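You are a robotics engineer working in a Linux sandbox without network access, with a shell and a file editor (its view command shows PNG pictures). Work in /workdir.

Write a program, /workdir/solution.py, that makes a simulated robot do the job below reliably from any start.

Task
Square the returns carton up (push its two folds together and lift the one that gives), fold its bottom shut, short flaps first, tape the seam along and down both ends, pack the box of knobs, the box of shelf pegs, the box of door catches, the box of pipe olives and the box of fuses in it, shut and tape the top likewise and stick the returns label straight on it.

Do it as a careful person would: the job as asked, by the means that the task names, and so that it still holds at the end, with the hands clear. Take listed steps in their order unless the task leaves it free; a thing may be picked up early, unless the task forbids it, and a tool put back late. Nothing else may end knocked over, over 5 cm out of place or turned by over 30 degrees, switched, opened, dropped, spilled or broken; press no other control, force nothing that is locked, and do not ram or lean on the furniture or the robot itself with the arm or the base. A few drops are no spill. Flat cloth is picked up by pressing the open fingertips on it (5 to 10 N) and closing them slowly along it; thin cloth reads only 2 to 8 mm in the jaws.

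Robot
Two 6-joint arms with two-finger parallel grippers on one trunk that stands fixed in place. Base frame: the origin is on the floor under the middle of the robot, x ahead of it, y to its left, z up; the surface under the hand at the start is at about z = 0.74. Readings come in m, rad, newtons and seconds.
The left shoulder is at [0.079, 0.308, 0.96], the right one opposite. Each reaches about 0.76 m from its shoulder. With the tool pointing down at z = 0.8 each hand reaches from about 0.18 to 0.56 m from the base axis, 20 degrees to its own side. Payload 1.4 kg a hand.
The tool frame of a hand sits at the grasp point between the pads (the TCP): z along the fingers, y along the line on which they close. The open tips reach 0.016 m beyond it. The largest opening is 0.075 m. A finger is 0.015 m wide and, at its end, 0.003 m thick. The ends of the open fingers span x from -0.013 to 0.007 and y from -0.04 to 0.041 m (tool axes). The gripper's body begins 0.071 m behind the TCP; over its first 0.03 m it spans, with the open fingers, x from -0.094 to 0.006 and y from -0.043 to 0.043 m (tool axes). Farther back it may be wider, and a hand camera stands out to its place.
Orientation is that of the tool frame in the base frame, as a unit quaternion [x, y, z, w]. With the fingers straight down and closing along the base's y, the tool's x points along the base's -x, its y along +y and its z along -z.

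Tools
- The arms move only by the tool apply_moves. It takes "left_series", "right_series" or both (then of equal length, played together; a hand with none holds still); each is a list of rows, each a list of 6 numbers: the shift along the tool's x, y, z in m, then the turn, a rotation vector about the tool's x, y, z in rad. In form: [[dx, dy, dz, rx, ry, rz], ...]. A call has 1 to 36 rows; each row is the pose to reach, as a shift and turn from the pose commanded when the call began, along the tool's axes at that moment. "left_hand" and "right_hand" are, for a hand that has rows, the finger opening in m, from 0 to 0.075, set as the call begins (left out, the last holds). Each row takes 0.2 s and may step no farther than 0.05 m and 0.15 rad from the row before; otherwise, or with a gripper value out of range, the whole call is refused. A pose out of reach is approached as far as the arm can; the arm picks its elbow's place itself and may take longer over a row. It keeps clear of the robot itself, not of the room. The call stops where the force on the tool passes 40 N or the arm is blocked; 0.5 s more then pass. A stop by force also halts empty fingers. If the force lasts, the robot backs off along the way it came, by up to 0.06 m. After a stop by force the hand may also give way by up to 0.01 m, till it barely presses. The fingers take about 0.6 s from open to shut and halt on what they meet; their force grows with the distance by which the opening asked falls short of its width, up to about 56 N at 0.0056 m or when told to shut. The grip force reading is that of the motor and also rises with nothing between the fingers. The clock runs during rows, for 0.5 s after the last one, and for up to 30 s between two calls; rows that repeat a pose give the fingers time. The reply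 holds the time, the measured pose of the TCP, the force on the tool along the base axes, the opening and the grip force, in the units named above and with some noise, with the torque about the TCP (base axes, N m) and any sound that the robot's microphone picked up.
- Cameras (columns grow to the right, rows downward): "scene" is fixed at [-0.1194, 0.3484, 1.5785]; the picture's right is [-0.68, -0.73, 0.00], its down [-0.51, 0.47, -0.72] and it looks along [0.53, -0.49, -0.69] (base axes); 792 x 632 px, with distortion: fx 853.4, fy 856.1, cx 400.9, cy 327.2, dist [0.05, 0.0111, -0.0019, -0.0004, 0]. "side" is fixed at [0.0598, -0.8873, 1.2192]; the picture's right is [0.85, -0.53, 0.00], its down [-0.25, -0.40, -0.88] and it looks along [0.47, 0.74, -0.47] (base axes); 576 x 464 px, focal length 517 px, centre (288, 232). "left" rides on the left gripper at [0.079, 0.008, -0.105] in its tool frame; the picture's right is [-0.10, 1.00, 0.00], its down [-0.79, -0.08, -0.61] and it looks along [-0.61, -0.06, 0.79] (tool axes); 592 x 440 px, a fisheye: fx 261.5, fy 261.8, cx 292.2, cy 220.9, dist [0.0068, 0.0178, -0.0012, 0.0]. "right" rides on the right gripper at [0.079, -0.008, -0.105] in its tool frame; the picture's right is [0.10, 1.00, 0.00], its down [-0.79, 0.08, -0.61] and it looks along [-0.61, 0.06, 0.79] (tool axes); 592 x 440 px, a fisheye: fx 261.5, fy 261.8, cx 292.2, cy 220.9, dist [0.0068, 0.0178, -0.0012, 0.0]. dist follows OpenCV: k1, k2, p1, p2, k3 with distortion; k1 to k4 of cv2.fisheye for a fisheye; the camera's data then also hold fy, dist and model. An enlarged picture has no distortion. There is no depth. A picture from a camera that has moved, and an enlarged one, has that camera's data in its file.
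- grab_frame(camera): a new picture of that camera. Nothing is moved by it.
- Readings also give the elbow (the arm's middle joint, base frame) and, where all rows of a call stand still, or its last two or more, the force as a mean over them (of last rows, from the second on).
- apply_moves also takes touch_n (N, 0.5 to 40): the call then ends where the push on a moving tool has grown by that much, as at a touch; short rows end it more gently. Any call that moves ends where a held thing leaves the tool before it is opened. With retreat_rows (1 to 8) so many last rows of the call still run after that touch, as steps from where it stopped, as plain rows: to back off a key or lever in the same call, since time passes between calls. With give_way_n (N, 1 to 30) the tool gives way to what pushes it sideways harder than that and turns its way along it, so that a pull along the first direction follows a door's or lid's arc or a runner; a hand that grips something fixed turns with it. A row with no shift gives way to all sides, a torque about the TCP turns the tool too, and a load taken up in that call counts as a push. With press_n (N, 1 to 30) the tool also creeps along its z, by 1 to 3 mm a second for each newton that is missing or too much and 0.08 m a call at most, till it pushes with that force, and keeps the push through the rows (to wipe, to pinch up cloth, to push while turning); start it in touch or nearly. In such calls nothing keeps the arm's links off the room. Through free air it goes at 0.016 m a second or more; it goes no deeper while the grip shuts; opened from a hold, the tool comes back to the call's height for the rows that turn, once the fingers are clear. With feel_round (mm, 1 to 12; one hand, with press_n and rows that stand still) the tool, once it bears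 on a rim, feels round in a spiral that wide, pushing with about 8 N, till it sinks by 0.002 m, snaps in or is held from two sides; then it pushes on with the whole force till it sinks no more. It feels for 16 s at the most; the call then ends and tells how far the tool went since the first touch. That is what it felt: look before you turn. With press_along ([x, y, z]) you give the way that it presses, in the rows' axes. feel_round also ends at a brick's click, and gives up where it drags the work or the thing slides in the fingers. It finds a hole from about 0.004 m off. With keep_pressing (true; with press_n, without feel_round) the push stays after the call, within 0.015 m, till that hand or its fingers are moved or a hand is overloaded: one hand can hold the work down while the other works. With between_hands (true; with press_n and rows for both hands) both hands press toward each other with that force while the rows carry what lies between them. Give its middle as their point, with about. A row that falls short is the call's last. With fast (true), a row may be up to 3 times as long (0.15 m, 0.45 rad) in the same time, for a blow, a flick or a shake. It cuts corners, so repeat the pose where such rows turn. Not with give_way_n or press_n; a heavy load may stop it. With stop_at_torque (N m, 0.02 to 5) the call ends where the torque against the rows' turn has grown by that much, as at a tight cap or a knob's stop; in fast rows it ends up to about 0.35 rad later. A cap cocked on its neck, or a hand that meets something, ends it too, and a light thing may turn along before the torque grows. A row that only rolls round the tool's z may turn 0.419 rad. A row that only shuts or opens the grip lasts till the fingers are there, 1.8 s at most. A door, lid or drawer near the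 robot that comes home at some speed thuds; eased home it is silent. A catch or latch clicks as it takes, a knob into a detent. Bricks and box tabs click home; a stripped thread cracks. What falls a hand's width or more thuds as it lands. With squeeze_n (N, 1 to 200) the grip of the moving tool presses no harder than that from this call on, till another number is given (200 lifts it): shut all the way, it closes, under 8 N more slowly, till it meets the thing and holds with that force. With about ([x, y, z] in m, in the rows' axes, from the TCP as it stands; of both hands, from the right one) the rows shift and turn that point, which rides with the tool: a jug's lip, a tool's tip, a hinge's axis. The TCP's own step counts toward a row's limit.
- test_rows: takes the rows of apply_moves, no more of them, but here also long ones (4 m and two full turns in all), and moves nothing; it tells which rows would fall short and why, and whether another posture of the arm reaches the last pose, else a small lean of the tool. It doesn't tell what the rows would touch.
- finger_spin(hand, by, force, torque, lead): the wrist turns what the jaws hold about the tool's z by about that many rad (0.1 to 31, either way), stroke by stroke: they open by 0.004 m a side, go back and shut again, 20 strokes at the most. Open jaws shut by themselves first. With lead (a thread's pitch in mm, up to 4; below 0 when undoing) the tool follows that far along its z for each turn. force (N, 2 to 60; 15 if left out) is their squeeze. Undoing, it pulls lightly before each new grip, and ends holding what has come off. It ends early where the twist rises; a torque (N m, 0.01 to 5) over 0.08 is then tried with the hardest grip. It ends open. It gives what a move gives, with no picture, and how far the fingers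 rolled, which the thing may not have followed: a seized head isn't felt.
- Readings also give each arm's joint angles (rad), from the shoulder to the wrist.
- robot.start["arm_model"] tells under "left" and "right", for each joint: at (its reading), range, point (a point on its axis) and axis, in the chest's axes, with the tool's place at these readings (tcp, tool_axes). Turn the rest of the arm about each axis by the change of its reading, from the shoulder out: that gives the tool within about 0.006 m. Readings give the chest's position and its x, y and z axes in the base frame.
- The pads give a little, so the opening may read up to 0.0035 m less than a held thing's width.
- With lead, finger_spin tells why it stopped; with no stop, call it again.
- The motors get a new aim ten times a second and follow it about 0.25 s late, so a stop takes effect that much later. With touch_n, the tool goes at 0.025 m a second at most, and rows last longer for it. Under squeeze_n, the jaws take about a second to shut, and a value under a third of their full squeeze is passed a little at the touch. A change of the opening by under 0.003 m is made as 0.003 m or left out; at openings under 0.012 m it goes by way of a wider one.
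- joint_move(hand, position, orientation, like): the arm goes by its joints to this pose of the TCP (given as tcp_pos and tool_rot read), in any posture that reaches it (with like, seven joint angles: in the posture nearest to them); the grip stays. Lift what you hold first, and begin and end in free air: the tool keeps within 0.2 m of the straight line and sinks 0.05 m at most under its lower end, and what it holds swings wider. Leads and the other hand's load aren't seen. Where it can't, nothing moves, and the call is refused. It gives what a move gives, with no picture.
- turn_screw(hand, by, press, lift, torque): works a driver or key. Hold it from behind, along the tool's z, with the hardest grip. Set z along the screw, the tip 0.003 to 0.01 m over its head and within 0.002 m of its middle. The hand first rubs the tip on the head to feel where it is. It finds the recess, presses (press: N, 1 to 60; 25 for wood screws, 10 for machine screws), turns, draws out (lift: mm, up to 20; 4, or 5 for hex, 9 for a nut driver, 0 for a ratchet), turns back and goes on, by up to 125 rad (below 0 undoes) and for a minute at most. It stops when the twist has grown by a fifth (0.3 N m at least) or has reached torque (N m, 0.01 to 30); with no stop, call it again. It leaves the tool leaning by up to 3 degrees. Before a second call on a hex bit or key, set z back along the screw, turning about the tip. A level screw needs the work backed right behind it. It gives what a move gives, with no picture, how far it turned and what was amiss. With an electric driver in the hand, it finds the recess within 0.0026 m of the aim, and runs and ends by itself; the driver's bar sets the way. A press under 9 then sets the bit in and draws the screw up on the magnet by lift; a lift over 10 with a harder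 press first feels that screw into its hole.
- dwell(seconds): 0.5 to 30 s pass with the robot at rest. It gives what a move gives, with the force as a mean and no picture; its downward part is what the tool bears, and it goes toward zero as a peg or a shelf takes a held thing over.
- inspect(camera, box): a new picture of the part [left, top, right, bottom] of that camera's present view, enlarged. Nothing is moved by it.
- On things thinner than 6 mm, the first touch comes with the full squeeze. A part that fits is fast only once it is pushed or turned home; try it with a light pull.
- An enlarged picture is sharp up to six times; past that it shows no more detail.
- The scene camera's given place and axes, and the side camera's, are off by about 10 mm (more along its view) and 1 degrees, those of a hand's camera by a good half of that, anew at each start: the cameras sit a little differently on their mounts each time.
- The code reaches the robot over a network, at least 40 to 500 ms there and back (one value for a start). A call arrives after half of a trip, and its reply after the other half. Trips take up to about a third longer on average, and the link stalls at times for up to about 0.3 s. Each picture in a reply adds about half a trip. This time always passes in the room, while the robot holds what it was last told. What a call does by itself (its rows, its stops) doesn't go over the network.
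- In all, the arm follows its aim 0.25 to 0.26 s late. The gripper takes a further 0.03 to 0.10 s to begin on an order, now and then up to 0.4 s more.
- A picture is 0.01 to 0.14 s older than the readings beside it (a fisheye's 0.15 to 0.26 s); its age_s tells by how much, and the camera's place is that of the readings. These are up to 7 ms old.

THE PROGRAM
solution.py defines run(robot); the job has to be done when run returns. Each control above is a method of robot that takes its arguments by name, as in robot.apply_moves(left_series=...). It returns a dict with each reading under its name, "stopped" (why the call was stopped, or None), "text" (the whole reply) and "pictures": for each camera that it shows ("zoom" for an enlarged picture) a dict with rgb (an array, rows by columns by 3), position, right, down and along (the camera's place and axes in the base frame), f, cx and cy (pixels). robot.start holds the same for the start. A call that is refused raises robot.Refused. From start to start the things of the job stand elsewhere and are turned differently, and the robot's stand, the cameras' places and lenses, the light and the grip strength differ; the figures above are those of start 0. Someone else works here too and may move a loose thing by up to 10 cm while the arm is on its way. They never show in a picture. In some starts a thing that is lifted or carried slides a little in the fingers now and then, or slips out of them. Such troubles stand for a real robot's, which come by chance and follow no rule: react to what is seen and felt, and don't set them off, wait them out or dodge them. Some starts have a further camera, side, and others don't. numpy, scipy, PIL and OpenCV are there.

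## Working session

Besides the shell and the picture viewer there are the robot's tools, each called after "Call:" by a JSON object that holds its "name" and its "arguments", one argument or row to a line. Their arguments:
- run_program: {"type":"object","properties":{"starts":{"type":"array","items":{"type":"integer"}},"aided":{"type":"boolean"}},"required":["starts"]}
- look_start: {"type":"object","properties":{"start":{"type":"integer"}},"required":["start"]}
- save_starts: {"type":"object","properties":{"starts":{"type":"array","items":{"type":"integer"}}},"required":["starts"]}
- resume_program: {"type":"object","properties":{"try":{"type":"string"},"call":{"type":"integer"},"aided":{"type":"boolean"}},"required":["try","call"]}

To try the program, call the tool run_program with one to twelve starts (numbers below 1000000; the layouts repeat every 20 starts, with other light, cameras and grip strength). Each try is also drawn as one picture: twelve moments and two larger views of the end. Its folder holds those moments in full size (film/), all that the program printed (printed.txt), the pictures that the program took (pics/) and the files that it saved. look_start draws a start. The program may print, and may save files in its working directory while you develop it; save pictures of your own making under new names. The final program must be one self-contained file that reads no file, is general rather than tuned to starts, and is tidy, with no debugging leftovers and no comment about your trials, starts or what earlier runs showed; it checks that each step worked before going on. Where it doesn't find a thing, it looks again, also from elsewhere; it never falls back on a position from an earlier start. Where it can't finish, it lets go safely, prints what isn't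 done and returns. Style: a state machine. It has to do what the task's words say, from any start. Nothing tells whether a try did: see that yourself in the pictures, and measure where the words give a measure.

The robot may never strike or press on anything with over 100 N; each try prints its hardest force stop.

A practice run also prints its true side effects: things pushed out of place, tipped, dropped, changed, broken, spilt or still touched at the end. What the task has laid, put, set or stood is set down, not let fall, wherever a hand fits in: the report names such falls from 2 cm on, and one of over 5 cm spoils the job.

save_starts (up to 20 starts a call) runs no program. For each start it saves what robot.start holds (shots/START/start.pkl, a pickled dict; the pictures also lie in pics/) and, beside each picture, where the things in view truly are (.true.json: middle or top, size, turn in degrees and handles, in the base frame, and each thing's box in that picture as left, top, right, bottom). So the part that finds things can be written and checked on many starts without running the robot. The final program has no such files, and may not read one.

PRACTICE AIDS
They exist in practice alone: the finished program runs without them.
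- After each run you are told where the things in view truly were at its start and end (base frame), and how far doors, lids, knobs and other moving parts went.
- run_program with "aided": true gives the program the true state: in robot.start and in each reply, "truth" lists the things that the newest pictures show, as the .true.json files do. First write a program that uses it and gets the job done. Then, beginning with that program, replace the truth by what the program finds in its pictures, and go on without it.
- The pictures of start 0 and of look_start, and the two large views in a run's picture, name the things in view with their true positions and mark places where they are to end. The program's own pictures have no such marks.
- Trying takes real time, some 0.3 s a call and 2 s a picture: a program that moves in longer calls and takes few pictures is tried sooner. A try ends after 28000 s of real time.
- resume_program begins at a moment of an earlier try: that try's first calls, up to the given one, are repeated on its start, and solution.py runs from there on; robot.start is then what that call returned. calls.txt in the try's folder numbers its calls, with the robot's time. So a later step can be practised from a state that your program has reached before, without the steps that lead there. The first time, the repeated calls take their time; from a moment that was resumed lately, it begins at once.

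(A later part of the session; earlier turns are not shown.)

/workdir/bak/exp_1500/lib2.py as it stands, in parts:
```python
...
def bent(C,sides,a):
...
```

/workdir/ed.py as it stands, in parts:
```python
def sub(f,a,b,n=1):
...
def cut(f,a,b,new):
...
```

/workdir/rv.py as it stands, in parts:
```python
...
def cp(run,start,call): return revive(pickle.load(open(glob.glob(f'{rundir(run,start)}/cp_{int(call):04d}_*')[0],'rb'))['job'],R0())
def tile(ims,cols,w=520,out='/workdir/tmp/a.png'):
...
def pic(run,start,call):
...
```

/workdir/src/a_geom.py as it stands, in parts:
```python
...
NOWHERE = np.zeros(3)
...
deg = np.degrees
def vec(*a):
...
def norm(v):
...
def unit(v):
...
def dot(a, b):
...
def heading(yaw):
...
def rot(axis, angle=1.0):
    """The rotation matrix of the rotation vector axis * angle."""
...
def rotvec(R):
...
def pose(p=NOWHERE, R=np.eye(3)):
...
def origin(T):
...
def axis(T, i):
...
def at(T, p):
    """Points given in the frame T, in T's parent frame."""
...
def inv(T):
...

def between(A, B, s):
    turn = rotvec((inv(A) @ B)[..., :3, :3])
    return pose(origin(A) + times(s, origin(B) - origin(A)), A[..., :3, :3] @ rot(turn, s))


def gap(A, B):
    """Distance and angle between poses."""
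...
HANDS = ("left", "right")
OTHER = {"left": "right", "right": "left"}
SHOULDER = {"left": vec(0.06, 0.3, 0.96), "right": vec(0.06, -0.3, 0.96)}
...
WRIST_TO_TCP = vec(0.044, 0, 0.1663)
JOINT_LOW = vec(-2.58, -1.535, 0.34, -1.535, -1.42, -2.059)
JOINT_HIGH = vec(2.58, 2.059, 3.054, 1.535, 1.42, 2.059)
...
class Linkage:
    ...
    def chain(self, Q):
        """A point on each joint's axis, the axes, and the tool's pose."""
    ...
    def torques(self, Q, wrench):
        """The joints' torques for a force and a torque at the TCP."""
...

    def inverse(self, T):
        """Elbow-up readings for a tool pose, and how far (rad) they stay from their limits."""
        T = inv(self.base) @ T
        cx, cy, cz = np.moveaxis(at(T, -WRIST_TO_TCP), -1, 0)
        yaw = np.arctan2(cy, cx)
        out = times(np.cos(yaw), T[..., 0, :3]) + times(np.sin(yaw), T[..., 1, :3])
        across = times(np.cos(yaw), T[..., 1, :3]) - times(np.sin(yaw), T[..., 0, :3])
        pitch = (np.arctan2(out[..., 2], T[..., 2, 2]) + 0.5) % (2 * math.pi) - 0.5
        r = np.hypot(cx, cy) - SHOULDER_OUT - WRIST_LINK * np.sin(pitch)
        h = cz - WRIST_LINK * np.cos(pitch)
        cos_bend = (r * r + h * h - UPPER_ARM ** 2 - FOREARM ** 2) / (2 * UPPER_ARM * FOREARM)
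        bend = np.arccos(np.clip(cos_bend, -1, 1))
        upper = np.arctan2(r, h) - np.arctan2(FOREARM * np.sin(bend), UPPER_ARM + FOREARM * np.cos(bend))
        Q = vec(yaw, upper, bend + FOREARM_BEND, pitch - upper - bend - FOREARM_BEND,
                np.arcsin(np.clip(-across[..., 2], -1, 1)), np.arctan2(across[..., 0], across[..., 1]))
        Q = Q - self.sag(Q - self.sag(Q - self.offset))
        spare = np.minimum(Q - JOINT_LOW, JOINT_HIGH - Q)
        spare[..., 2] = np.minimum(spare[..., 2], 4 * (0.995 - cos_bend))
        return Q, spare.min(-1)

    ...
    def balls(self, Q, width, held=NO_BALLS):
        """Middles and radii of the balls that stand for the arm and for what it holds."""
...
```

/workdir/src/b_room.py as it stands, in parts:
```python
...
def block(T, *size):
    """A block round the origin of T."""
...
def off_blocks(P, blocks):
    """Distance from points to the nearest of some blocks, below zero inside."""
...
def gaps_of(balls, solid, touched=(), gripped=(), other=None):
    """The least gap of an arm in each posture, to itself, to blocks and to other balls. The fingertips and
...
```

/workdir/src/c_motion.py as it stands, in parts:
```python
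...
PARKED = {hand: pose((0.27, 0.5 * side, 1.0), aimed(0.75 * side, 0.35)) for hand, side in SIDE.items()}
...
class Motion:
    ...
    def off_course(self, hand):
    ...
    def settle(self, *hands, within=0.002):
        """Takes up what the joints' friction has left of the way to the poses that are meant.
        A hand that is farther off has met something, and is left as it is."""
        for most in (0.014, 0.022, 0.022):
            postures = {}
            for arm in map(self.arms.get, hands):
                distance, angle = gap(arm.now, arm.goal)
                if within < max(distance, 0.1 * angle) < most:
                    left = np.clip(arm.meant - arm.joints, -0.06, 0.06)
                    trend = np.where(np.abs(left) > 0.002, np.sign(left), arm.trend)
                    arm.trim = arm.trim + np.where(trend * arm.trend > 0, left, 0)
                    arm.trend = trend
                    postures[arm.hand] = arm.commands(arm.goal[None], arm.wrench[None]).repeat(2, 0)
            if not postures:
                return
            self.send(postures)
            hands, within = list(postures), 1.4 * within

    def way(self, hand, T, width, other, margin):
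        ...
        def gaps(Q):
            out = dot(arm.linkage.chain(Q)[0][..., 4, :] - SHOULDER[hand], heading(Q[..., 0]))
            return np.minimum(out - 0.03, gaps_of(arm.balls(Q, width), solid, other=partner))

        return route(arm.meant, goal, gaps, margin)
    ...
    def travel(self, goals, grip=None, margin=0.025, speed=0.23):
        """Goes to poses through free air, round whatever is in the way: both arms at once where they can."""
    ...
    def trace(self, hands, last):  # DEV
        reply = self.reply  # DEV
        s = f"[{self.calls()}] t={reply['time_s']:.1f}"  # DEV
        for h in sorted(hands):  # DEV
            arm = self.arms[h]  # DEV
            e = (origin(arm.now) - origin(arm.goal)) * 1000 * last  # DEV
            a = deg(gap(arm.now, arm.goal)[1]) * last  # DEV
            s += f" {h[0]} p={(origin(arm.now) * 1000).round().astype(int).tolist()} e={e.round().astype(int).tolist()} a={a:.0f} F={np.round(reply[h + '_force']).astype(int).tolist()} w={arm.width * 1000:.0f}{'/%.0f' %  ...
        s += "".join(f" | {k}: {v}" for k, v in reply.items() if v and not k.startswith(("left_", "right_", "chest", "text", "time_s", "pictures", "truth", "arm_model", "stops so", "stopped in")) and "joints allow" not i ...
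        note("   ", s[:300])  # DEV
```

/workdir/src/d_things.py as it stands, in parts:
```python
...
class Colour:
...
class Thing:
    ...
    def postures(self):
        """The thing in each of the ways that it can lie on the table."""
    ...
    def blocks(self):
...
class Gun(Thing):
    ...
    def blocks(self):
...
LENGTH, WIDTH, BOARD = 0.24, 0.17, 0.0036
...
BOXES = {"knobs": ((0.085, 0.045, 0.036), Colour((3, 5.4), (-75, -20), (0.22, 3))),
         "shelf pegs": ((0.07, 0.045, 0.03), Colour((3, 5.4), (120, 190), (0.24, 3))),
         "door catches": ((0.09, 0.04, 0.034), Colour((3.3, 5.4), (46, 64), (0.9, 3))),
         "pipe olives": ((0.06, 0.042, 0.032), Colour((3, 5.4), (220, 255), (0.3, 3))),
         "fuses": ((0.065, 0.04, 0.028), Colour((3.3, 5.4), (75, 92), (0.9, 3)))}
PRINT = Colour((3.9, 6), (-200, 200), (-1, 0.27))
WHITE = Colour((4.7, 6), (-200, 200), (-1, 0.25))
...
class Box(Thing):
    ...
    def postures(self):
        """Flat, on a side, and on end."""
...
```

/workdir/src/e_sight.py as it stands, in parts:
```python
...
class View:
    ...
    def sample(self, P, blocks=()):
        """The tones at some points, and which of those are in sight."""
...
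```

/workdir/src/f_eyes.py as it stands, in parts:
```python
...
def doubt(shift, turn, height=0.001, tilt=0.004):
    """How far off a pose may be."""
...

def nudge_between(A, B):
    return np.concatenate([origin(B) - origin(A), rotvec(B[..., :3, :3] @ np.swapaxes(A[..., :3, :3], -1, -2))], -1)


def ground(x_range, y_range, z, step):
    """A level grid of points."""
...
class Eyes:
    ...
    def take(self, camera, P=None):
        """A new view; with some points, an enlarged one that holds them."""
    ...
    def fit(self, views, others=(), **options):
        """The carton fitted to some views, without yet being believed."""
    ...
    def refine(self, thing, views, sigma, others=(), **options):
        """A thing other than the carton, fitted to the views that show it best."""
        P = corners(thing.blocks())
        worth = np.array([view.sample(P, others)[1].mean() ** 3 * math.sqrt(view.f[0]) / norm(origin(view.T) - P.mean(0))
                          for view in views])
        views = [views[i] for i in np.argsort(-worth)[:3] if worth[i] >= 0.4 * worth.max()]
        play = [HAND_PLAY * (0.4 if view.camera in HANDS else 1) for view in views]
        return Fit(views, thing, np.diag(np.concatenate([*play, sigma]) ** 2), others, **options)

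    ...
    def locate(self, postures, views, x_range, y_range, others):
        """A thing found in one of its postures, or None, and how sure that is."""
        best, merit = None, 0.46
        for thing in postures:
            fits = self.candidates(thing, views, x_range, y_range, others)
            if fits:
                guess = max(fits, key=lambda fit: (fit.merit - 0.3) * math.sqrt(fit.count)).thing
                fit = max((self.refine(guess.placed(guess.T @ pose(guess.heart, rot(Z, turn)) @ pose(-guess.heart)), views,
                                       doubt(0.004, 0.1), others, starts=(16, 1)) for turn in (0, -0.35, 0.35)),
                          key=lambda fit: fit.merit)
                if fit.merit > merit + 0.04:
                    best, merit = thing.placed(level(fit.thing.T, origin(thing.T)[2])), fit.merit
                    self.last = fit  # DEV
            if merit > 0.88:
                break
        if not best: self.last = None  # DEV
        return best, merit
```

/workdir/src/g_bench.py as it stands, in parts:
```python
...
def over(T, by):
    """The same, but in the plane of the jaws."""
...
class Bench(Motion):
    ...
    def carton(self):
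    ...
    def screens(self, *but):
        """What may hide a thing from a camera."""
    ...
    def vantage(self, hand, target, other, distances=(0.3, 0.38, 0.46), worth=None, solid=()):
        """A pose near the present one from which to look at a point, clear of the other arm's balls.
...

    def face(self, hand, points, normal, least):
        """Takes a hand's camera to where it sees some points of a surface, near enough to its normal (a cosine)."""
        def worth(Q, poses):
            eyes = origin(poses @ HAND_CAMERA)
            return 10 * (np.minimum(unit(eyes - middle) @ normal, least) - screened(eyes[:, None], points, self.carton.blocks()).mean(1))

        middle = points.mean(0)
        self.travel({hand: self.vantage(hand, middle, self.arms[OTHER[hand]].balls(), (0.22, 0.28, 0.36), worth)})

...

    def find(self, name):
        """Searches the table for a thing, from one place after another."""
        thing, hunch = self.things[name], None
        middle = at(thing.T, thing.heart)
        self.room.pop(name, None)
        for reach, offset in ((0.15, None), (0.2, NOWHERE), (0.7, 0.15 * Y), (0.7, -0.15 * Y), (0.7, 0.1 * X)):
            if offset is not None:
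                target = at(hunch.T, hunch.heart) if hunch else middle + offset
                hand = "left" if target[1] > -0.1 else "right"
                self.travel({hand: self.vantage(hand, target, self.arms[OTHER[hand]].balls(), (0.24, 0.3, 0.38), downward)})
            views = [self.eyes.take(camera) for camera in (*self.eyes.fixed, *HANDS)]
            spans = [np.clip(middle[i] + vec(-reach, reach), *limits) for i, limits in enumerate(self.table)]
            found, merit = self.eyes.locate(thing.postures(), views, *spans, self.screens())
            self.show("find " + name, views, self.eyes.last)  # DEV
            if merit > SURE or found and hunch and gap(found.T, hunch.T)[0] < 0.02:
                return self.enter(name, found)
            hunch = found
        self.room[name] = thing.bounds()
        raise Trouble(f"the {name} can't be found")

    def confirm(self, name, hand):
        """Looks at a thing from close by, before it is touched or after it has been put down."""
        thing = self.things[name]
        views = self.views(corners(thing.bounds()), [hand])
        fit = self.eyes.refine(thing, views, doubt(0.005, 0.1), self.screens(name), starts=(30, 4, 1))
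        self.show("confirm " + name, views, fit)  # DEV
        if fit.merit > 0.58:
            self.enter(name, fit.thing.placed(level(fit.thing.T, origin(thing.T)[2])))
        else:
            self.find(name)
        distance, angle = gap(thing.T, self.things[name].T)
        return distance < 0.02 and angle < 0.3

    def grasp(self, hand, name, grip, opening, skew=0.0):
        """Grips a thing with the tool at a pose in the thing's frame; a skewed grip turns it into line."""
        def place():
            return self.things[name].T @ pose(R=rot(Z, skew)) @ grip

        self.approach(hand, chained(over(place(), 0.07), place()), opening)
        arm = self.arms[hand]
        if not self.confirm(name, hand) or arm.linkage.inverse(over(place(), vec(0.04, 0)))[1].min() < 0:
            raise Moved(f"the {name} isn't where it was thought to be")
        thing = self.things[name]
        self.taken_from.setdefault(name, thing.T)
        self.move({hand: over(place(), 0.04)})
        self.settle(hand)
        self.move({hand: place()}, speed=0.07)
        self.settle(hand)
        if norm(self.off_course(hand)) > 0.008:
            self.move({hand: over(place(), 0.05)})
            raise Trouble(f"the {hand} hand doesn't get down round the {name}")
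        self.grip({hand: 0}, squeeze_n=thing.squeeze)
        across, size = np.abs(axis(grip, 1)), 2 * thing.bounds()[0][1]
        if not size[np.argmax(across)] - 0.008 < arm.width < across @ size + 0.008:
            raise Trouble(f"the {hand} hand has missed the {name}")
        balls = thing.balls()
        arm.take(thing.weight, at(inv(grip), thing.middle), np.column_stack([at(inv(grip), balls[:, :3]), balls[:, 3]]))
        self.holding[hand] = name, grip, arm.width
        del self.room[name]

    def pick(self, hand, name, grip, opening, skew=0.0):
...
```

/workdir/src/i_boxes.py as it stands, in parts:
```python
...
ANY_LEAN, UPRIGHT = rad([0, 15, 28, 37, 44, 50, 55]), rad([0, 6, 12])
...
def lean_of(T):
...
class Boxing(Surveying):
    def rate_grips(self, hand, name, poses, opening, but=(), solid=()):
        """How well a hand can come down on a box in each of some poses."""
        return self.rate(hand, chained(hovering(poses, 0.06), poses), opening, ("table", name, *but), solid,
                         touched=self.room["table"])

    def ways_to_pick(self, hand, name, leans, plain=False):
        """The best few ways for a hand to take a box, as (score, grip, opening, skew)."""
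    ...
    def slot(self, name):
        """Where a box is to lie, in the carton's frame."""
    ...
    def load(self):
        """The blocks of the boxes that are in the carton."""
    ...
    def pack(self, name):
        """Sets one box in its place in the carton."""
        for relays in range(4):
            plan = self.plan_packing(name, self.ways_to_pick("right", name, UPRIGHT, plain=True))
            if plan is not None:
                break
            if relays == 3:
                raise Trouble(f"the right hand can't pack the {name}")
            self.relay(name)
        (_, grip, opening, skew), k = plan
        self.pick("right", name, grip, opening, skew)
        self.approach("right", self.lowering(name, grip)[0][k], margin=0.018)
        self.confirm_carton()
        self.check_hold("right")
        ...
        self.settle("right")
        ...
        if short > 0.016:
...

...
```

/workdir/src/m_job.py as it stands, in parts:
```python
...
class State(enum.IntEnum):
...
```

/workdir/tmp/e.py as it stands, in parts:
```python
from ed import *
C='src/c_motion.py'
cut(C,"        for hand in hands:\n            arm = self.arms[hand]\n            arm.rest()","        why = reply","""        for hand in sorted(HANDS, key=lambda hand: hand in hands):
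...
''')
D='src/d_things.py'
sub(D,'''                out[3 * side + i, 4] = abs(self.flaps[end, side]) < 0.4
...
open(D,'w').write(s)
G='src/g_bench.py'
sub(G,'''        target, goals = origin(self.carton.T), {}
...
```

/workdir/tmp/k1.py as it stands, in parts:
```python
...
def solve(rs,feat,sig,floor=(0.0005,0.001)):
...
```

```bash
cd /workdir && cat > tmp/q1.py <<'E'
from rv import *
ims=[pic('062',113,c) for c in (314,315,333,346+1,364,380)]
tile([cv2.resize(i,(592,440)) for i in ims],3,520)
job=cp('062',113,312)
arm=job.arms['right']
ways=job.ways_to_pick('right','knobs',ANY_LEAN)
print(len(ways))
for w in ways[:6]:
    T=job.things['knobs'].T@pose(R=rot(Z,w[3]))@w[1]
    print(round(w[0],4),deg(lean_of(w[1])).round(),deg(w[3]).round(),axis(T,2).round(2),axis(T,0).round(2))
    for t in (over(T,0.07),T):
        Q=arm.linkage.inverse(t)[0];m,r=arm.balls(Q,w[2])
        g=off_blocks(m,job.room['carton'])-r
        print('    ',Q.round(2),g.min().round(4),g.argmin(),m[g.argmin()].round(3))
E
./py tmp/q1.py; sed -n 24,114p src/b_room.py; sed -n 195,204p src/a_geom.py
```

```text
5
0.0082 37.0 12.0 [-0.14  0.59 -0.8 ] [ 0.18 -0.78 -0.6 ]
     [ 0.53  1.18  0.56  1.05 -0.6  -1.24] 0.0109 18 [ 0.563 -0.099  0.878]
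     [ 0.57  1.27  0.66  0.84 -0.59 -1.19] 0.0196 18 [ 0.558 -0.077  0.811]
0.0045 44.0 12.0 [-0.16  0.68 -0.72] [ 0.16 -0.7  -0.69]
     [ 0.49  1.11  0.75  0.9  -0.72 -1.25] 0.0073 18 [ 0.565 -0.107  0.858]
     [ 0.54  1.22  0.8   0.7  -0.71 -1.19] 0.018 18 [ 0.559 -0.081  0.793]
0.0022 50.0 12.0 [-0.17  0.75 -0.64] [ 0.15 -0.63 -0.77]
     [ 0.46  1.08  0.85  0.81 -0.83 -1.26] 0.0049 18 [ 0.566 -0.111  0.841]
     [ 0.51  1.19  0.9   0.6  -0.81 -1.19] 0.0133 12 [ 0.529 -0.052  0.979]
0.0001 28.0 12.0 [-0.11  0.46 -0.88] [-0.2   0.86  0.47]
     [ 0.45  1.15  0.74  1.01 -0.46  1.78] 0.0026 26 [ 0.503 -0.041  0.865]
     [ 0.48  1.26  0.79  0.83 -0.46  1.81] 0.0093 26 [ 0.499 -0.024  0.797]
-0.0045 44.0 12.0 [-0.16  0.68 -0.72] [ 0.16 -0.7  -0.69]
     [ 0.46  1.09  0.76  0.93 -0.73 -1.29] 0.001 18 [ 0.568 -0.121  0.861]
     [ 0.51  1.19  0.84  0.72 -0.72 -1.23] 0.0116 18 [ 0.562 -0.096  0.796]
FIXTURES = {"robot": [block(pose((0.03, 0, 0.6)), 0.265, 0.92, 0.6), block(pose((-0.05, 0, 1.2)), 0.1, 0.1, 1)],
            "table": [block(pose((0.7, 0, TABLE - 0.1)), 1.2, 3, 0.2)]}


def off_blocks(P, blocks):
    """Distance from points to the nearest of some blocks, below zero inside."""
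    flat = P.reshape(-1, 3).T
    least = np.full(flat.shape[1], 1.0)
    for T, half in blocks:
        d = np.abs(T[:3, :3].T @ (flat - T[:3, 3:])) - half[:, None]
        out = np.maximum(d, 0)
        least = np.minimum(least, np.sqrt((out * out).sum(0)) + np.minimum(d.max(0), 0))
    return least.reshape(P.shape[:-1])


def off_balls(P, radii, middles, sizes):
    """For each posture, the least gap between two sets of balls."""
    if P.ndim > middles.ndim == 2 and len(P) > 1 and P.size * len(sizes) > 6e6:
        return np.concatenate([off_balls(half, radii, middles, sizes) for half in np.array_split(P, 2)])
    square = dot(P, P)[..., None] + dot(middles, middles)[..., None, :] - 2 * P @ np.swapaxes(middles, -1, -2)
    return (np.sqrt(np.maximum(square, 0)) - radii[:, None] - sizes).min((-1, -2))


def gaps_of(balls, solid, touched=(), gripped=(), other=None):
    """The least gap of an arm in each posture, to itself, to blocks and to other balls. The fingertips and
    what they hold may meet the blocks that are touched, the whole fingers those that are gripped."""
    P, radii = balls
    first = FORE.start - 3
    least = off_balls(P[..., BODY.start:, :], radii[BODY.start:], P[..., :4, :], radii[:4])
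    for blocks, last in ((solid, None), (touched, TIPS.start), (gripped, FINGERS.start)):
        if len(blocks):
            least = np.minimum(least, (off_blocks(P[..., first:last, :], blocks) - radii[first:last]).min(-1))
    if len(radii) > FINGERS.stop:
        held, arm = slice(FINGERS.stop, None), slice(FORE.stop)
        least = np.minimum(least, off_balls(P[..., held, :], radii[held], P[..., arm, :], radii[arm]))
    if other is not None:
        least = np.minimum(least, off_balls(P, radii, *other))
    return least


def joint_line(a, b, step=0.04):
    return np.linspace(a, b, 2 + int(np.abs(b - a).max() / step))


def joint_distance(a, b):
    return norm((a - b) * (1, 1, 0.8, 0.5, 0.4, 0.25))


def route(start, goal, gaps, margin):
    """Postures along a way through joint space that keeps the margin, but for near its two ends; or None."""
    ends = np.array([start, goal])
    at_ends = np.minimum(gaps(ends) - 0.002, margin)
    rng = np.random.default_rng(0)

    def free(a, b):
        Q = joint_line(a, b)
        need = np.minimum(margin, (at_ends + 0.06 * joint_distance(Q[:, None], ends)).min(1))
        return bool((gaps(Q) >= need).all())

    def branch(tree, i):
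        return [] if i < 0 else branch(tree, tree[1][i]) + [tree[0][i]]

    def shortened(way):
        for _ in range(40):
            if len(way) < 3:
                break
            i, j = np.sort(rng.choice(len(way) - 1, 2, replace=False))
            a, b = (way[k] + (way[k + 1] - way[k]) * rng.choice([0, rng.random(), 1]) for k in (i, j))
            if free(a, b):
                way = way[:i + 1] + [a, b] + way[j + 1:]
                way = [q for k, q in enumerate(way) if k == 0 or joint_distance(q, way[k - 1]) > 1e-9]
        return np.concatenate([[start]] + [joint_line(a, b)[1:] for a, b in zip(way, way[1:])])

    if free(start, goal):
        return joint_line(start, goal)
    trees = [([start], [-1]), ([goal], [-1])]
    for turn in range(900):
        grown, other = trees[turn % 2], trees[1 - turn % 2]
        wish = ends[rng.integers(2)] + rng.normal(size=6) * rng.choice([0.15, 0.4, 0.9])
        wish = np.clip(wish, JOINT_LOW + 0.08, JOINT_HIGH - 0.08)
        i = int(np.argmin(joint_distance(np.array(grown[0]), wish)))
        new = grown[0][i] + (wish - grown[0][i]) * min(1.0, 0.4 / joint_distance(wish, grown[0][i]))
        if not free(grown[0][i], new):
            continue
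        grown[0].append(new)
        grown[1].append(i)
        j = int(np.argmin(joint_distance(np.array(other[0]), new)))
        if free(new, other[0][j]):
            way = branch(grown, len(grown[0]) - 1) + branch(other, j)[::-1]
            return shortened(way if turn % 2 == 0 else way[::-1])
    return None
HAND_BALLS = np.array([(-0.044, 0, -0.166, 0.036), (-0.044, 0, -0.128, 0.034), (-0.044, 0, -0.092, 0.036),
                       (0.085, 0, -0.115, 0.022), (0.05, 0, -0.11, 0.011), (0.02, 0, -0.105, 0.011)]
                      + [(x, y, -0.083, 0.02) for x in (-0.076, -0.012) for y in (-0.026, 0.026)])
FINGER_BALLS = np.repeat([(-0.052, 0.01, -0.056, 0.018), (-0.032, 0.008, -0.036, 0.014), (-0.01, 0.01, -0.052, 0.016),
                          (-0.008, 0.007, -0.026, 0.012), (-0.006, 0.004, -0.006, 0.009), (-0.003, 0.002, 0.009, 0.007)],
                         2, axis=0)
FOREARM_BALLS = np.array([(0.027, y, 0.051, 0.05) for y in (-0.035, 0.035)]
                         + [(x, 0, 0.06, 0.036) for x in (0.086, 0.12, 0.155, 0.19)] + [(0.245, 0, 0.06, 0.048)])
FORE, BODY, CAMERA, FINGERS, TIPS = (slice(*s) for s in ((6, 13), (15, 25), (18, 21), (25, 37), (31, 37)))
NO_BALLS = np.zeros((0, 4))
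```

View /workdir/tmp/a.png

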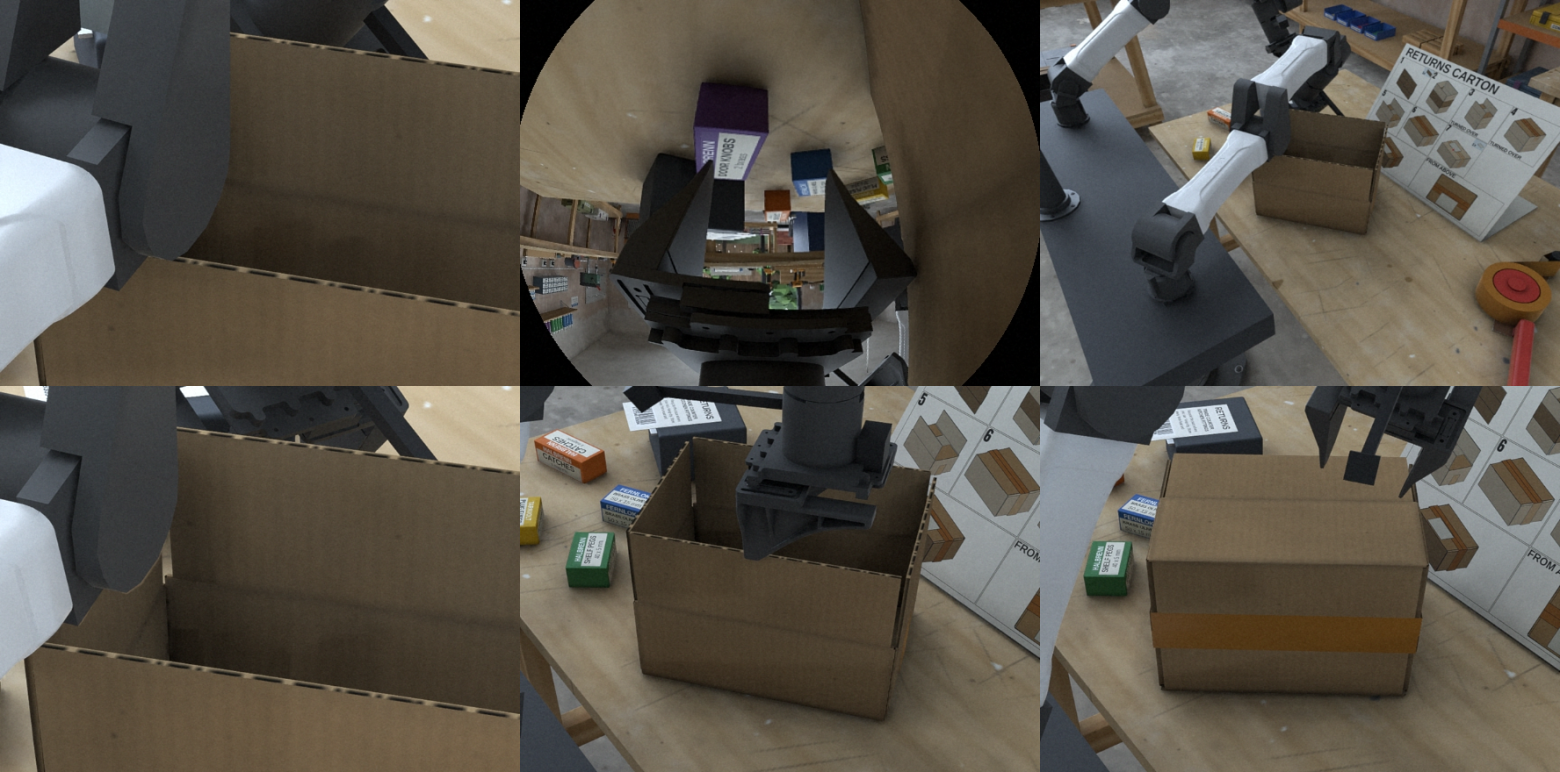

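```bash
cd /workdir && sed -n 370,378p runs/062_start113/calls.txt | cut -c1-250; cat mock.py; cat allmock.sh; cat src/z_dev.py
```

```text
370 516.5 s apply_moves
371 516.6 s inspect
372 516.7 s grab_frame
373 516.9 s grab_frame
374 521.0 s apply_moves
375 521.8 s joint_move
376 522.6 s joint_move
377 524.1 s apply_moves
378 525.3 s apply_moves
"""Planning dry run with fake vision: python3 mock.py START... (uses src/)"""
import sys,os,glob,time,traceback
sys.path.insert(0,'/workdir')
import devlib as D
exec(''.join(open(f).read() for f in sorted(glob.glob('/workdir/src/*.py'))))
LEFT=[.33,.23,.31,.33,.28,.32,.27,.39,.29,.37,.32,.42,.22,.37,.28,.32,.32,.40,.33,.32]
class Refused(Exception): pass
class Robot:
    Refused=Refused
    def __init__(s,i): s.start=D.start(i);s._n=1;s.t=0;s.pics=0
    def dwell(s,seconds): s.t+=seconds
    def apply_moves(s,**k):
        n=max(len(k.get(h+'_series',[])) for h in HANDS);assert 0<n<=36;s._n+=1;s.t+=0.2*n+0.8
        for h in HANDS:
            if h+'_hand' in k:
                w=k[h+'_hand'];assert 0<=w<=0.075;s.job.arms[h].width=w if w>0 else s.job.between
        return {'stopped':None,'time_s':s.t}
class Mock(Job):
    between=0.0004
    def read(s,r):
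        s.reply=r
        for a in s.arms.values():
            a.readings=(a.meant+a.linkage.give*a.sent)/(1+a.linkage.give)
            spare=np.minimum(a.meant-JOINT_LOW,JOINT_HIGH-a.meant).min()
            if spare<0.0: note('!!! limit',a.hand,a.meant.round(2))
        s.heard+=['snap','rip']
        return r
    def move(s,paths,*a,**k):
        for h,p in paths.items():
            P=p.poses if isinstance(p,Path) else np.reshape(p,(-1,4,4));m=s.arms[h].linkage.inverse(P)[1].min()
            if m<0.0: note('!!! REACH',h,round(m,2),traceback.extract_stack()[-2].name,traceback.extract_stack()[-2].lineno)
        return Job.move(s,paths,*a,**k)
    def trace(s,*a): pass
    def show(s,*a): pass
    def checkpoint(s):
        note(f'=== {s.state.name} t={s.robot.t:.0f} calls {s.robot._n} pics {s.robot.pics} cpu {time.time()-s.t0:.0f}');return s.state.name in STOP
    def survey(s):
        T=D.truth(s.i);c=T['returns carton'];R=rot(Z,rad(c['yaw']))@rot(X,SHUT)
        s.eyes.expect(Carton(pose(vec(*c['centre'][:2],0.7436)+R@heading(FLAT)*0.085,R),FLAT),np.zeros(15))
        g=GUNS[s.i];front=g['table'][0][0];left=LEFT[s.i]
        s.table=(front,0.9),(left-1.18,left)
        s.room['card']=g['card'] or [block(lying(front+0.45,-0.38,TABLE,0)@pose(R=rot(Y,rad(12)))@pose((0.1,0,0.16)),0.2,0.46,0.36)]
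        for n in BOXES:
            t=T['box of '+n];s.enter(n,Box(n).placed(lying(*t['centre'],rad(t['yaw']))))
        t=T['returns label'];s.enter(LABEL,Label().placed(lying(*t['centre'],rad(t['yaw']+90))))
        s.enter(GUN,Gun().placed(g['gun']));s.robot.t+=45;s.robot.pics+=18
        rng=np.random.default_rng(s.i+int(os.environ.get('SEED',0))*100)
        for h in HANDS:
            C=arm_covariance(h)
            if 'SEED' in os.environ: E=pickle.load(open('/workdir/tmp/errors.pkl','rb'));s.eyes.errors[SPAN[h]]=rng.multivariate_normal(E.mean(0),1.7*np.cov(E.T));note('errors',h,(s.eyes.errors[SPAN[h]][[0,8,9,10]]*(1000,57,57,57)).round(1))
            else: s.eyes.errors[SPAN[h]]+=C[0]/C[0,0]*float(os.environ.get('SHIFT',0))
        s.eyes.correct_arms()
    def watch(s,hands=HANDS,shapes=None): s.robot.pics+=3
    def confirm(s,n,h): s.robot.pics+=3;return True
    def grasp(s,hand,name,grip,*a):
        s.between=np.abs(axis(grip,1))@(2*s.things[name].bounds()[0][1]);Job.grasp(s,hand,name,grip,*a);s.between=0.0004
    def pinch(s,h): s.between=0.003;Job.pinch(s,h);s.between=0.0004
    def check_packed(s,n): s.look_inside.__func__ and s.face('right',corners(s.things[n].placed(s.carton.T@s.packed[n]).blocks())[1::2],Z,0.97);s.robot.pics+=1
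    def hanging(s): pass
    def gauge_gun(s): s.robot.pics+=3
    def check_tape(s):
        for h,p,n in(('right',vec(0,0,LID),Z),('right',vec(END,0,0.03),X),('left',vec(-END,0,0.03),-X)): s.face(h,at(s.carton.T,p)[None],along(s.carton.T,n),0.7)
        return True
    def check_label(s,side): pass
    def gauge_label(s):
        s.face("right", at(s.label_place(s.label_plan[1]), vec((-0.03, 0.01, 0.05), 0, 0.06)), Z, 0.92);s.arms['left'].let_go()
        e=origin(s.arms['right'].goal@HAND_CAMERA)-origin(s.label_place(s.label_plan[1]));note('  label eye',norm(e).round(2),unit(e)[2].round(2));return pose()
    def recover(s):
        tb=traceback.extract_tb(sys.exc_info()[2]);print(' > '.join(f.name for f in tb[1:]));pickle.dump(plain(s),open('fail.pkl','wb'))
        s.tries[s.state]=99
GUNS=pickle.load(open('/workdir/tmp/guns.pkl','rb'))
TRIES=4
def main():
    global STOP
    STOP=os.environ.get('STOP','').split()
    for i in map(int,sys.argv[1:]):
        os.makedirs(f'/workdir/tmp/mock/{i}',exist_ok=True);os.chdir(f'/workdir/tmp/mock/{i}');os.system('rm -f trace.txt')
        r=Robot(i);j=Mock(r);r.job=j;j.i=i;j.t0=time.time();print(i,end=' ')
        try: j.run()
        except Exception: print(traceback.format_exc()[-600:])
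        import resource;print('   mem',resource.getrusage(0).ru_maxrss//1000) if i%10==9 else 0;sys.stdout.flush()

def plot(j,extra=(),S=520):
    im=np.full((int(.75*S),int(1.0*S),3),255,np.uint8)
    def px(P): return np.stack([(0.45-P[...,1])*S,(0.85-P[...,0])*S],-1).round().astype(np.int32)
    def poly(b,c,fill=False):
        h=cv2.convexHull(px(corners([b])))
        cv2.fillConvexPoly(im,h,c) if fill else cv2.polylines(im,[h],True,c,1,cv2.LINE_AA)
    (f,_),(r,l)=j.table;poly(block(pose(((f+.9)/2,(r+l)/2,0)),.9-f,l-r,1),(225,240,250),True)
    for h in HANDS: cv2.circle(im,tuple(px(SHOULDER[h]).tolist()),int(.48*S),(170,170,170),1)
    col={'knobs':(160,0,130),'shelf pegs':(0,150,0),'door catches':(0,120,255),'pipe olives':(220,80,0),'fuses':(0,200,220)}
    for n,B in j.room.items():
        if n in FIXTURES: continue
        for b in B: poly(b,col.get(n,(80,80,80)),n in col)
    for b,c in extra: poly(b,c)
    cv2.putText(im,str(j.i),(5,20),0,.7,(0,0,0),2);return im
if __name__=='__main__': main()
#!/bin/bash
cd /workdir; export OMP_NUM_THREADS=1 OPENBLAS_NUM_THREADS=1
(python3 mock.py $(seq 0 9) > tmp/s_a.txt 2>&1 & python3 mock.py $(seq 10 19) > tmp/s_b.txt 2>&1; wait); cat tmp/s_a.txt tmp/s_b.txt | grep -v "^Not done" | cut -c1-200


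# ---- development only -------------------------------------------------------
np.set_printoptions(suppress=True, linewidth=200)
def dev_start():
    m = re.search(r"start(\d+)", os.getcwd()); return int(m.group(1)) if m else -1
def plain(o):
    if isinstance(o, enum.Enum): return ("@enum", o.name)
    if isinstance(o, dict): return ("@dict", [(plain(k), plain(v)) for k, v in o.items()])
    if isinstance(o, (list, tuple)): return ("@list" if isinstance(o, list) else "@tuple", [plain(v) for v in o])
    if globals().get(type(o).__name__) is type(o) and type(o).__name__ != "Rotation":
        return ("@obj", type(o).__name__, {k: plain(v) for k, v in o.__dict__.items() if k not in ("robot", "motion", "tone", "rgb", "views_seen", "reply", "last", "truth") and not (k == "arms" and isinstance(o, Eyes))})
    return o
def unplain(o):
    if not isinstance(o, tuple): return o
    if o[0] == "@enum": return State[o[1].replace("LABEL", "PEEL")]
    if o[0] == "@dict": return {unplain(k): unplain(v) for k, v in o[1]}
    if o[0] == "@obj":
        x = object.__new__(globals()[o[1]]); x.__dict__.update({k: unplain(v) for k, v in o[2].items()}); return x
    return (list if o[0] == "@list" else tuple)(unplain(v) for v in o[1])
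def dev_truth(self):
    T = getattr(self.eyes, "truth", {})
    c = T.get("returns carton")
    if not c: return ""
    return f" TRUE {c['centre']} yaw {c['yaw']} tilt {c['tilt']} " + " ".join("".join(w[0] for w in n.split()[2:]) + f"={t['now']:.0f}" for n, t in T.items() if "now" in t and "carton" in n and abs(t["now"]) > 3)
def show(self, label, views, fit):
    if fit is None: return note(f"  see {label}: nothing")
    t = fit.thing
    s = f"  see {label} [{self.calls()}] {'+'.join(v.camera[:2] for v in views)} share {fit.share:.2f} m {fit.merit:.2f} n {fit.count} " + "/".join(f"{(m > 0.3).mean():.2f}" if len(m) else "-" for m in fit.met)
    if isinstance(t, Carton):
        s += f" p {origin(t.T).round(3)} wall {origin(t.wall(3)).round(3)} yaw {deg(yaw_of(axis(t.T, 0))):.1f} up {axis(t.T, 2)[2]:.2f} corner {deg(t.corner):.0f} flaps {[round(deg(t.flaps[1, k])) for k in range(4)]}" + ("" if label in ("learn", "flat") else dev_truth(self))
    else:
        s += f" p {at(t.T, GUN_MIDDLE if isinstance(t, Gun) else NOWHERE).round(3)} yaw {deg(yaw_of(axis(t.T, 0))):.1f}"
        for n, k in getattr(self.eyes, "truth", {}).items():
            if n.split()[-1] in label.split() and "carton" not in n: s += f" TRUE {k.get('centre')} {k.get('yaw')} {k.get('tilt')}"
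    note(s)
    os.makedirs("see", exist_ok=True)
    name = f"see/{self.calls():04d}_{len(os.listdir('see')):03d}_{label.split(' shown')[0].replace(' ', '_')}"
    shown = [v for v in views if True][-4:] if len(views) != len(fit.cameras) else views
    ims = []
    for v in views[:16]:
        match = [T for T in fit.cameras if gap(T, v.T)[0] < 0.06 and gap(T, v.T)[1] < 0.25]
        if not match: continue
        T0, v.T = v.T, min(match, key=lambda T: gap(T, v.T)[0] + gap(T, v.T)[1])
        im = v.rgb.copy(); O = Outline(v, t, self.screens("carton") if isinstance(t, Carton) else (), spacing=6)
        for p, k in zip(O.uv, O.met()): cv2.circle(im, tuple((p * 16).astype(int)), 18, (0, 255, 0) if k > 0.3 else (255, 0, 255), -1, cv2.LINE_AA, 4)
        v.T = T0
        ims.append(cv2.resize(im, (528, 420), interpolation=cv2.INTER_AREA))
    if ims: cv2.imwrite(name + ".jpg", np.hstack(ims[:4])[:, :, ::-1])
    if len(views) <= 4:
        with open(name + ".pkl", "wb") as f:
            pickle.dump({"job": plain(self), "views": plain(views), "fit": plain(t), "images": [cv2.imencode(".jpg", v.rgb, [cv2.IMWRITE_JPEG_QUALITY, 97, cv2.IMWRITE_JPEG_SAMPLING_FACTOR, cv2.IMWRITE_JPEG_SAMPLING_FACTOR_444])[1] for v in views]}, f)
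def checkpoint(self):
    t = getattr(self, "reply", self.robot.start)["time_s"]
    note(f"=== {self.state.name} call {self.calls()} t={t:.1f} real {time.time() - T_REAL:.0f}")
    with open(f"cp_{self.calls():04d}_{self.state.name}.pkl", "wb") as f: pickle.dump({"t": t, "call": self.calls(), "job": plain(self)}, f)
    return self.state.name in STOP
def dump(self, views):
    with open("survey.pkl", "wb") as f:
        pickle.dump({"job": plain(self), "views": plain(views), "images": [cv2.imencode(".jpg", v.rgb, [cv2.IMWRITE_JPEG_QUALITY, 97, cv2.IMWRITE_JPEG_SAMPLING_FACTOR, cv2.IMWRITE_JPEG_SAMPLING_FACTOR_444])[1] for v in views]}, f)
    if DUMP_ONLY: raise SystemExit
Job.show, Job.checkpoint, Job.dump = show, checkpoint, dump
T_REAL = time.time()
def revive(data, robot):
    job = unplain(data); job.robot = robot; job.eyes.motion, job.eyes.arms = job, job.arms
    return job
def run(robot):
    import traceback
    robot.no_side = dev_start() // 20 % 2 == 1 and NO_SIDE
    job = None
    if robot.start["time_s"] > 0:
        found = []
        for f in glob.glob(f"/workdir/runs/{RESUME}*_start{dev_start()}/cp_*.pkl"):
            call = int(os.path.basename(f).split("_")[1])
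            try: t = [float(l.split()[1]) for l in open(os.path.dirname(f) + "/calls.txt") if l.split()[0] == str(call)]
            except OSError: continue
            if t and abs(t[0] - robot.start["time_s"]) < 2.5: found.append(f)
        f = max(found); d = pickle.load(open(f, "rb"))
        job = revive(d["job"], robot); job.base = d["call"]; job.tries = dict.fromkeys(State, 0); note("resumed", f)
    else: job = Job(robot)
    try: (EXPERIMENT or Job.run)(job)
    except SystemExit: pass
    except Exception: note("!!! CRASH", traceback.format_exc()); raise
STOP, NO_SIDE, EXPERIMENT, RESUME, DUMP_ONLY = (), True, None, "", False
```

```bash
cd /workdir && cat > tmp/e3.py <<'E'
from ed import *
sub("a_geom.py","JOINT_LOW = vec(-2.58, -1.535, 0.34,","JOINT_LOW = vec(-2.58, -1.535, 0.5,")
sub("a_geom.py","""    def inverse(self, T):
""","""    def step(self, Q, nudge):
        \"\"\"A small turn of the joints that gives a small shift and turn of the tool, as far as that is cheap.\"\"\"
        weights = vec(1, 1, 1, 0.15, 0.15, 0.15)
        J = self.torques(Q, np.diag(weights))
        return J.T @ np.linalg.solve(J @ J.T + 0.035 ** 2 * np.eye(6), weights * nudge)

    def inverse(self, T):
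""")
sub("f_eyes.py","""def nudge_between(A, B):
    return np.concatenate([origin(B) - origin(A), rotvec(B[..., :3, :3] @ np.swapaxes(A[..., :3, :3], -1, -2))], -1)


""","")
sub("a_geom.py","def between(A, B, s):","""def nudge_between(A, B):
    return np.concatenate([origin(B) - origin(A), rotvec(B[..., :3, :3] @ np.swapaxes(A[..., :3, :3], -1, -2))], -1)


def between(A, B, s):""")
sub("c_motion.py","left = np.clip(arm.meant - arm.joints, -0.06, 0.06)","left = np.clip(arm.linkage.step(arm.meant, nudge_between(arm.now, arm.goal)), -0.06, 0.06)")
sub("c_motion.py","""            out = dot(arm.linkage.chain(Q)[0][..., 4, :] - SHOULDER[hand], heading(Q[..., 0]))
            return np.minimum(out - 0.03, gaps_of(arm.balls(Q, width), solid, other=partner))
""","""            \"\"\"Besides the gaps: the wrist stays ahead of the shoulder, and the elbow bent.\"\"\"
            out = dot(arm.linkage.chain(Q)[0][..., 4, :] - SHOULDER[hand], heading(Q[..., 0]))
            return np.min([out - 0.03, 0.1 * (Q[..., 2] - JOINT_LOW[2]), gaps_of(arm.balls(Q, width), solid, other=partner)], 0)
""")
sub("c_motion.py","""a={a:.0f} F=""","""a={a:.0f}{' q=%.2f/%.2f' % (arm.readings[2], arm.sent[2]) if arm.readings[2] < 0.85 else ''} F=""")
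sub("g_bench.py","""        if norm(self.off_course(hand)) > 0.008:
""","""        off = self.off_course(hand)
        if off[2] > 0.008 or abs(off @ axis(arm.goal, 1)) > 0.01 or norm(off) > 0.016:
""")
sub("g_bench.py","""        for reach, offset in ((0.15, None), (0.2, NOWHERE), (0.7, 0.15 * Y), (0.7, -0.15 * Y), (0.7, 0.1 * X)):
            if offset is not None:
                target = at(hunch.T, hunch.heart) if hunch else middle + offset
                hand = "left" if target[1] > -0.1 else "right"
                self.travel({hand: self.vantage(hand, target, self.arms[OTHER[hand]].balls(), (0.24, 0.3, 0.38), downward)})
            views = [self.eyes.take(camera) for camera in (*self.eyes.fixed, *HANDS)]
""","""        for reach, offset in ((0.15, NOWHERE), (0.2, 0.05 * X), (0.7, 0.15 * Y), (0.7, -0.15 * Y), (0.7, 0.1 * X)):
            target = at(hunch.T, hunch.heart) if hunch else middle + offset
            hand = "left" if target[1] > -0.1 else "right"
            self.make_way(OTHER[hand], [block(pose(target + 0.2 * Z), 0.2, 0.2, 0.4)])
            self.travel({hand: self.vantage(hand, target, self.arms[OTHER[hand]].balls(), (0.24, 0.3, 0.38), downward)})
            views = [self.eyes.take(camera) for camera in (*self.eyes.fixed, hand)]
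""")
sub("g_bench.py","""    def face(self, hand, points, normal, least):""","""    def make_way(self, hand, blocks):
        \"\"\"Parks an arm if it is in one of some blocks.\"\"\"
        if gaps_of(self.arms[hand].balls(), blocks) < 0:
            self.travel({hand: PARKED[hand]})

    def face(self, hand, points, normal, least):""")
sub("g_bench.py","doubt(0.005, 0.1), self.screens(name), starts=(30, 4, 1))","doubt(0.005, 0.1, 0.003), self.screens(name), starts=(30, 4, 1))")
sub("f_eyes.py","""        worth = np.array([view.sample(P, others)[1].mean() ** 3 * math.sqrt(view.f[0]) / norm(origin(view.T) - P.mean(0))
                          for view in views])
""","""        rays = np.array([origin(view.T) for view in views]) - P.mean(0)
        worth = np.array([view.sample(P, others)[1].mean() ** 3 * math.sqrt(view.f[0]) for view in views])
        worth *= (0.3 + np.abs(unit(rays)[:, 2])) / norm(rays)
""")
sub("f_eyes.py","""        \"\"\"A thing found in one of its postures, or None, and how sure that is.\"\"\"
""","""        \"\"\"A thing found in one of its postures, of which the first is the likely one, or None; and how sure that is.\"\"\"
""")
sub("f_eyes.py","if fit.merit > merit + 0.04:","if fit.merit > (merit + 0.04 if thing is postures[0] else max(merit + 0.08, 0.76)):")
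sub("d_things.py","PRINT = Colour((3.9, 6), (-200, 200), (-1, 0.27))","PRINT = Colour((3.9, 6), (-200, 200), (-1, 0.24))")
sub("i_boxes.py","""opening, ("table", name, *but), solid,
                         touched=self.room["table"])""","""opening, ("table", name, *but),
                         [*solid, *self.load()], touched=self.room["table"])""")
sub("i_boxes.py","""            if plan is not None:
                break
            if relays == 3:""","""            lies = inv(self.carton.T) @ self.things[name].T
            if self.over_carton(name) and (plan is None or gap(lies, self.slot(name))[0] < 0.015):
                del self.room[name]
                self.packed[name] = lies
                return
            if plan is not None:
                break
            if relays == 3:""")
cut("i_boxes.py","""    def find(self, name):""","""            del self.room[name]
            self.packed.setdefault""","""    def over_carton(self, name, margin=0.0):
        x, y, _ = at(inv(self.carton.T), origin(self.things[name].T))
        return max(abs(x) - LENGTH / 2, abs(y) - WIDTH / 2) < margin

    def find(self, name):
        \"\"\"A box that isn't seen, and was last over the open carton, has gone into it.\"\"\"
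        try:
            super().find(name)
            self.packed.pop(name, None)
        except Trouble:
            if name not in BOXES or self.state is not State.PACK or not self.over_carton(name, 0.03):
                raise
""")
E
./py tmp/e3.py; sed -n '/def over_carton/,$p' src/i_boxes.py; ./py tmp/v3.py
```

```text
    def over_carton(self, name, margin=0.0):
        x, y, _ = at(inv(self.carton.T), origin(self.things[name].T))
        return max(abs(x) - LENGTH / 2, abs(y) - WIDTH / 2) < margin

    def find(self, name):
        """A box that isn't seen, and was last over the open carton, has gone into it."""
        try:
            super().find(name)
            self.packed.pop(name, None)
        except Trouble:
            if name not in BOXES or self.state is not State.PACK or not self.over_carton(name, 0.03):
                raise
            del self.room[name]
            self.packed.setdefault(name, self.slot(name))
112 57 0.98 1.036 [0.47  0.123 0.758]
112 696 0.7222222222222222 0.85555553 [0.353 0.062 0.756]
134 76 0.27450980392156865 0.5421569 [0.502 0.221 0.754]
80 [0.065 0.04  0.028] 0.61 (array([0.503, 0.223, 0.754]), 151)
80 [0.065 0.028 0.04 ] 0.53 (array([0.472, 0.244, 0.76 ]), 160)
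80 [0.04  0.028 0.065] 0.56 (array([0.475, 0.242, 0.772]), 166)
   from truth 0.3389830508474576 0.58728814 [0.503 0.223 0.754] [('right', np.float64(0.08)), ('left', np.float64(0.77))]
85 [0.065 0.04  0.028] 0.64 (array([0.505, 0.224, 0.754]), 150)
85 [0.065 0.028 0.04 ] 0.5 (array([0.502, 0.218, 0.76 ]), 149)
85 [0.04  0.028 0.065] 0.51 (array([0.476, 0.244, 0.772]), 164)
   from truth 0.43859649122807015 0.6570175 [0.505 0.223 0.754] [('left', np.float64(0.91)), ('right', np.float64(0.14))]
90 [0.065 0.04  0.028] 0.63 (array([0.504, 0.222, 0.754]), 149)
90 [0.065 0.028 0.04 ] 0.51 (array([0.503, 0.231, 0.76 ]), 175)
90 [0.04  0.028 0.065] 0.53 (array([0.486, 0.235, 0.772]), 165)
   from truth 0.4067796610169492 0.6347457 [0.504 0.222 0.754] [('left', np.float64(0.91)), ('right', np.float64(0.11))]
120 [0.065 0.04  0.028] 1.02 (array([0.504, 0.224, 0.754]), 150)
120 [0.065 0.028 0.04 ] 0.57 (array([0.507, 0.216, 0.76 ]), 150)
120 [0.04  0.028 0.065] 0.62 (array([0.524, 0.213, 0.772]), 61)
   from truth 0.9642857142857143 1.025 [0.504 0.224 0.754] [('left', np.float64(0.96))]
125 [0.065 0.04  0.028] 0.46 None
125 [0.065 0.028 0.04 ] 0.74 (array([0.5  , 0.216, 0.76 ]), 150)
125 [0.04  0.028 0.065] 0.51 (array([0.512, 0.219, 0.772]), 119)
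   from truth 1.0 1.05 [0.503 0.221 0.754] [('left', np.float64(1.0))]
```

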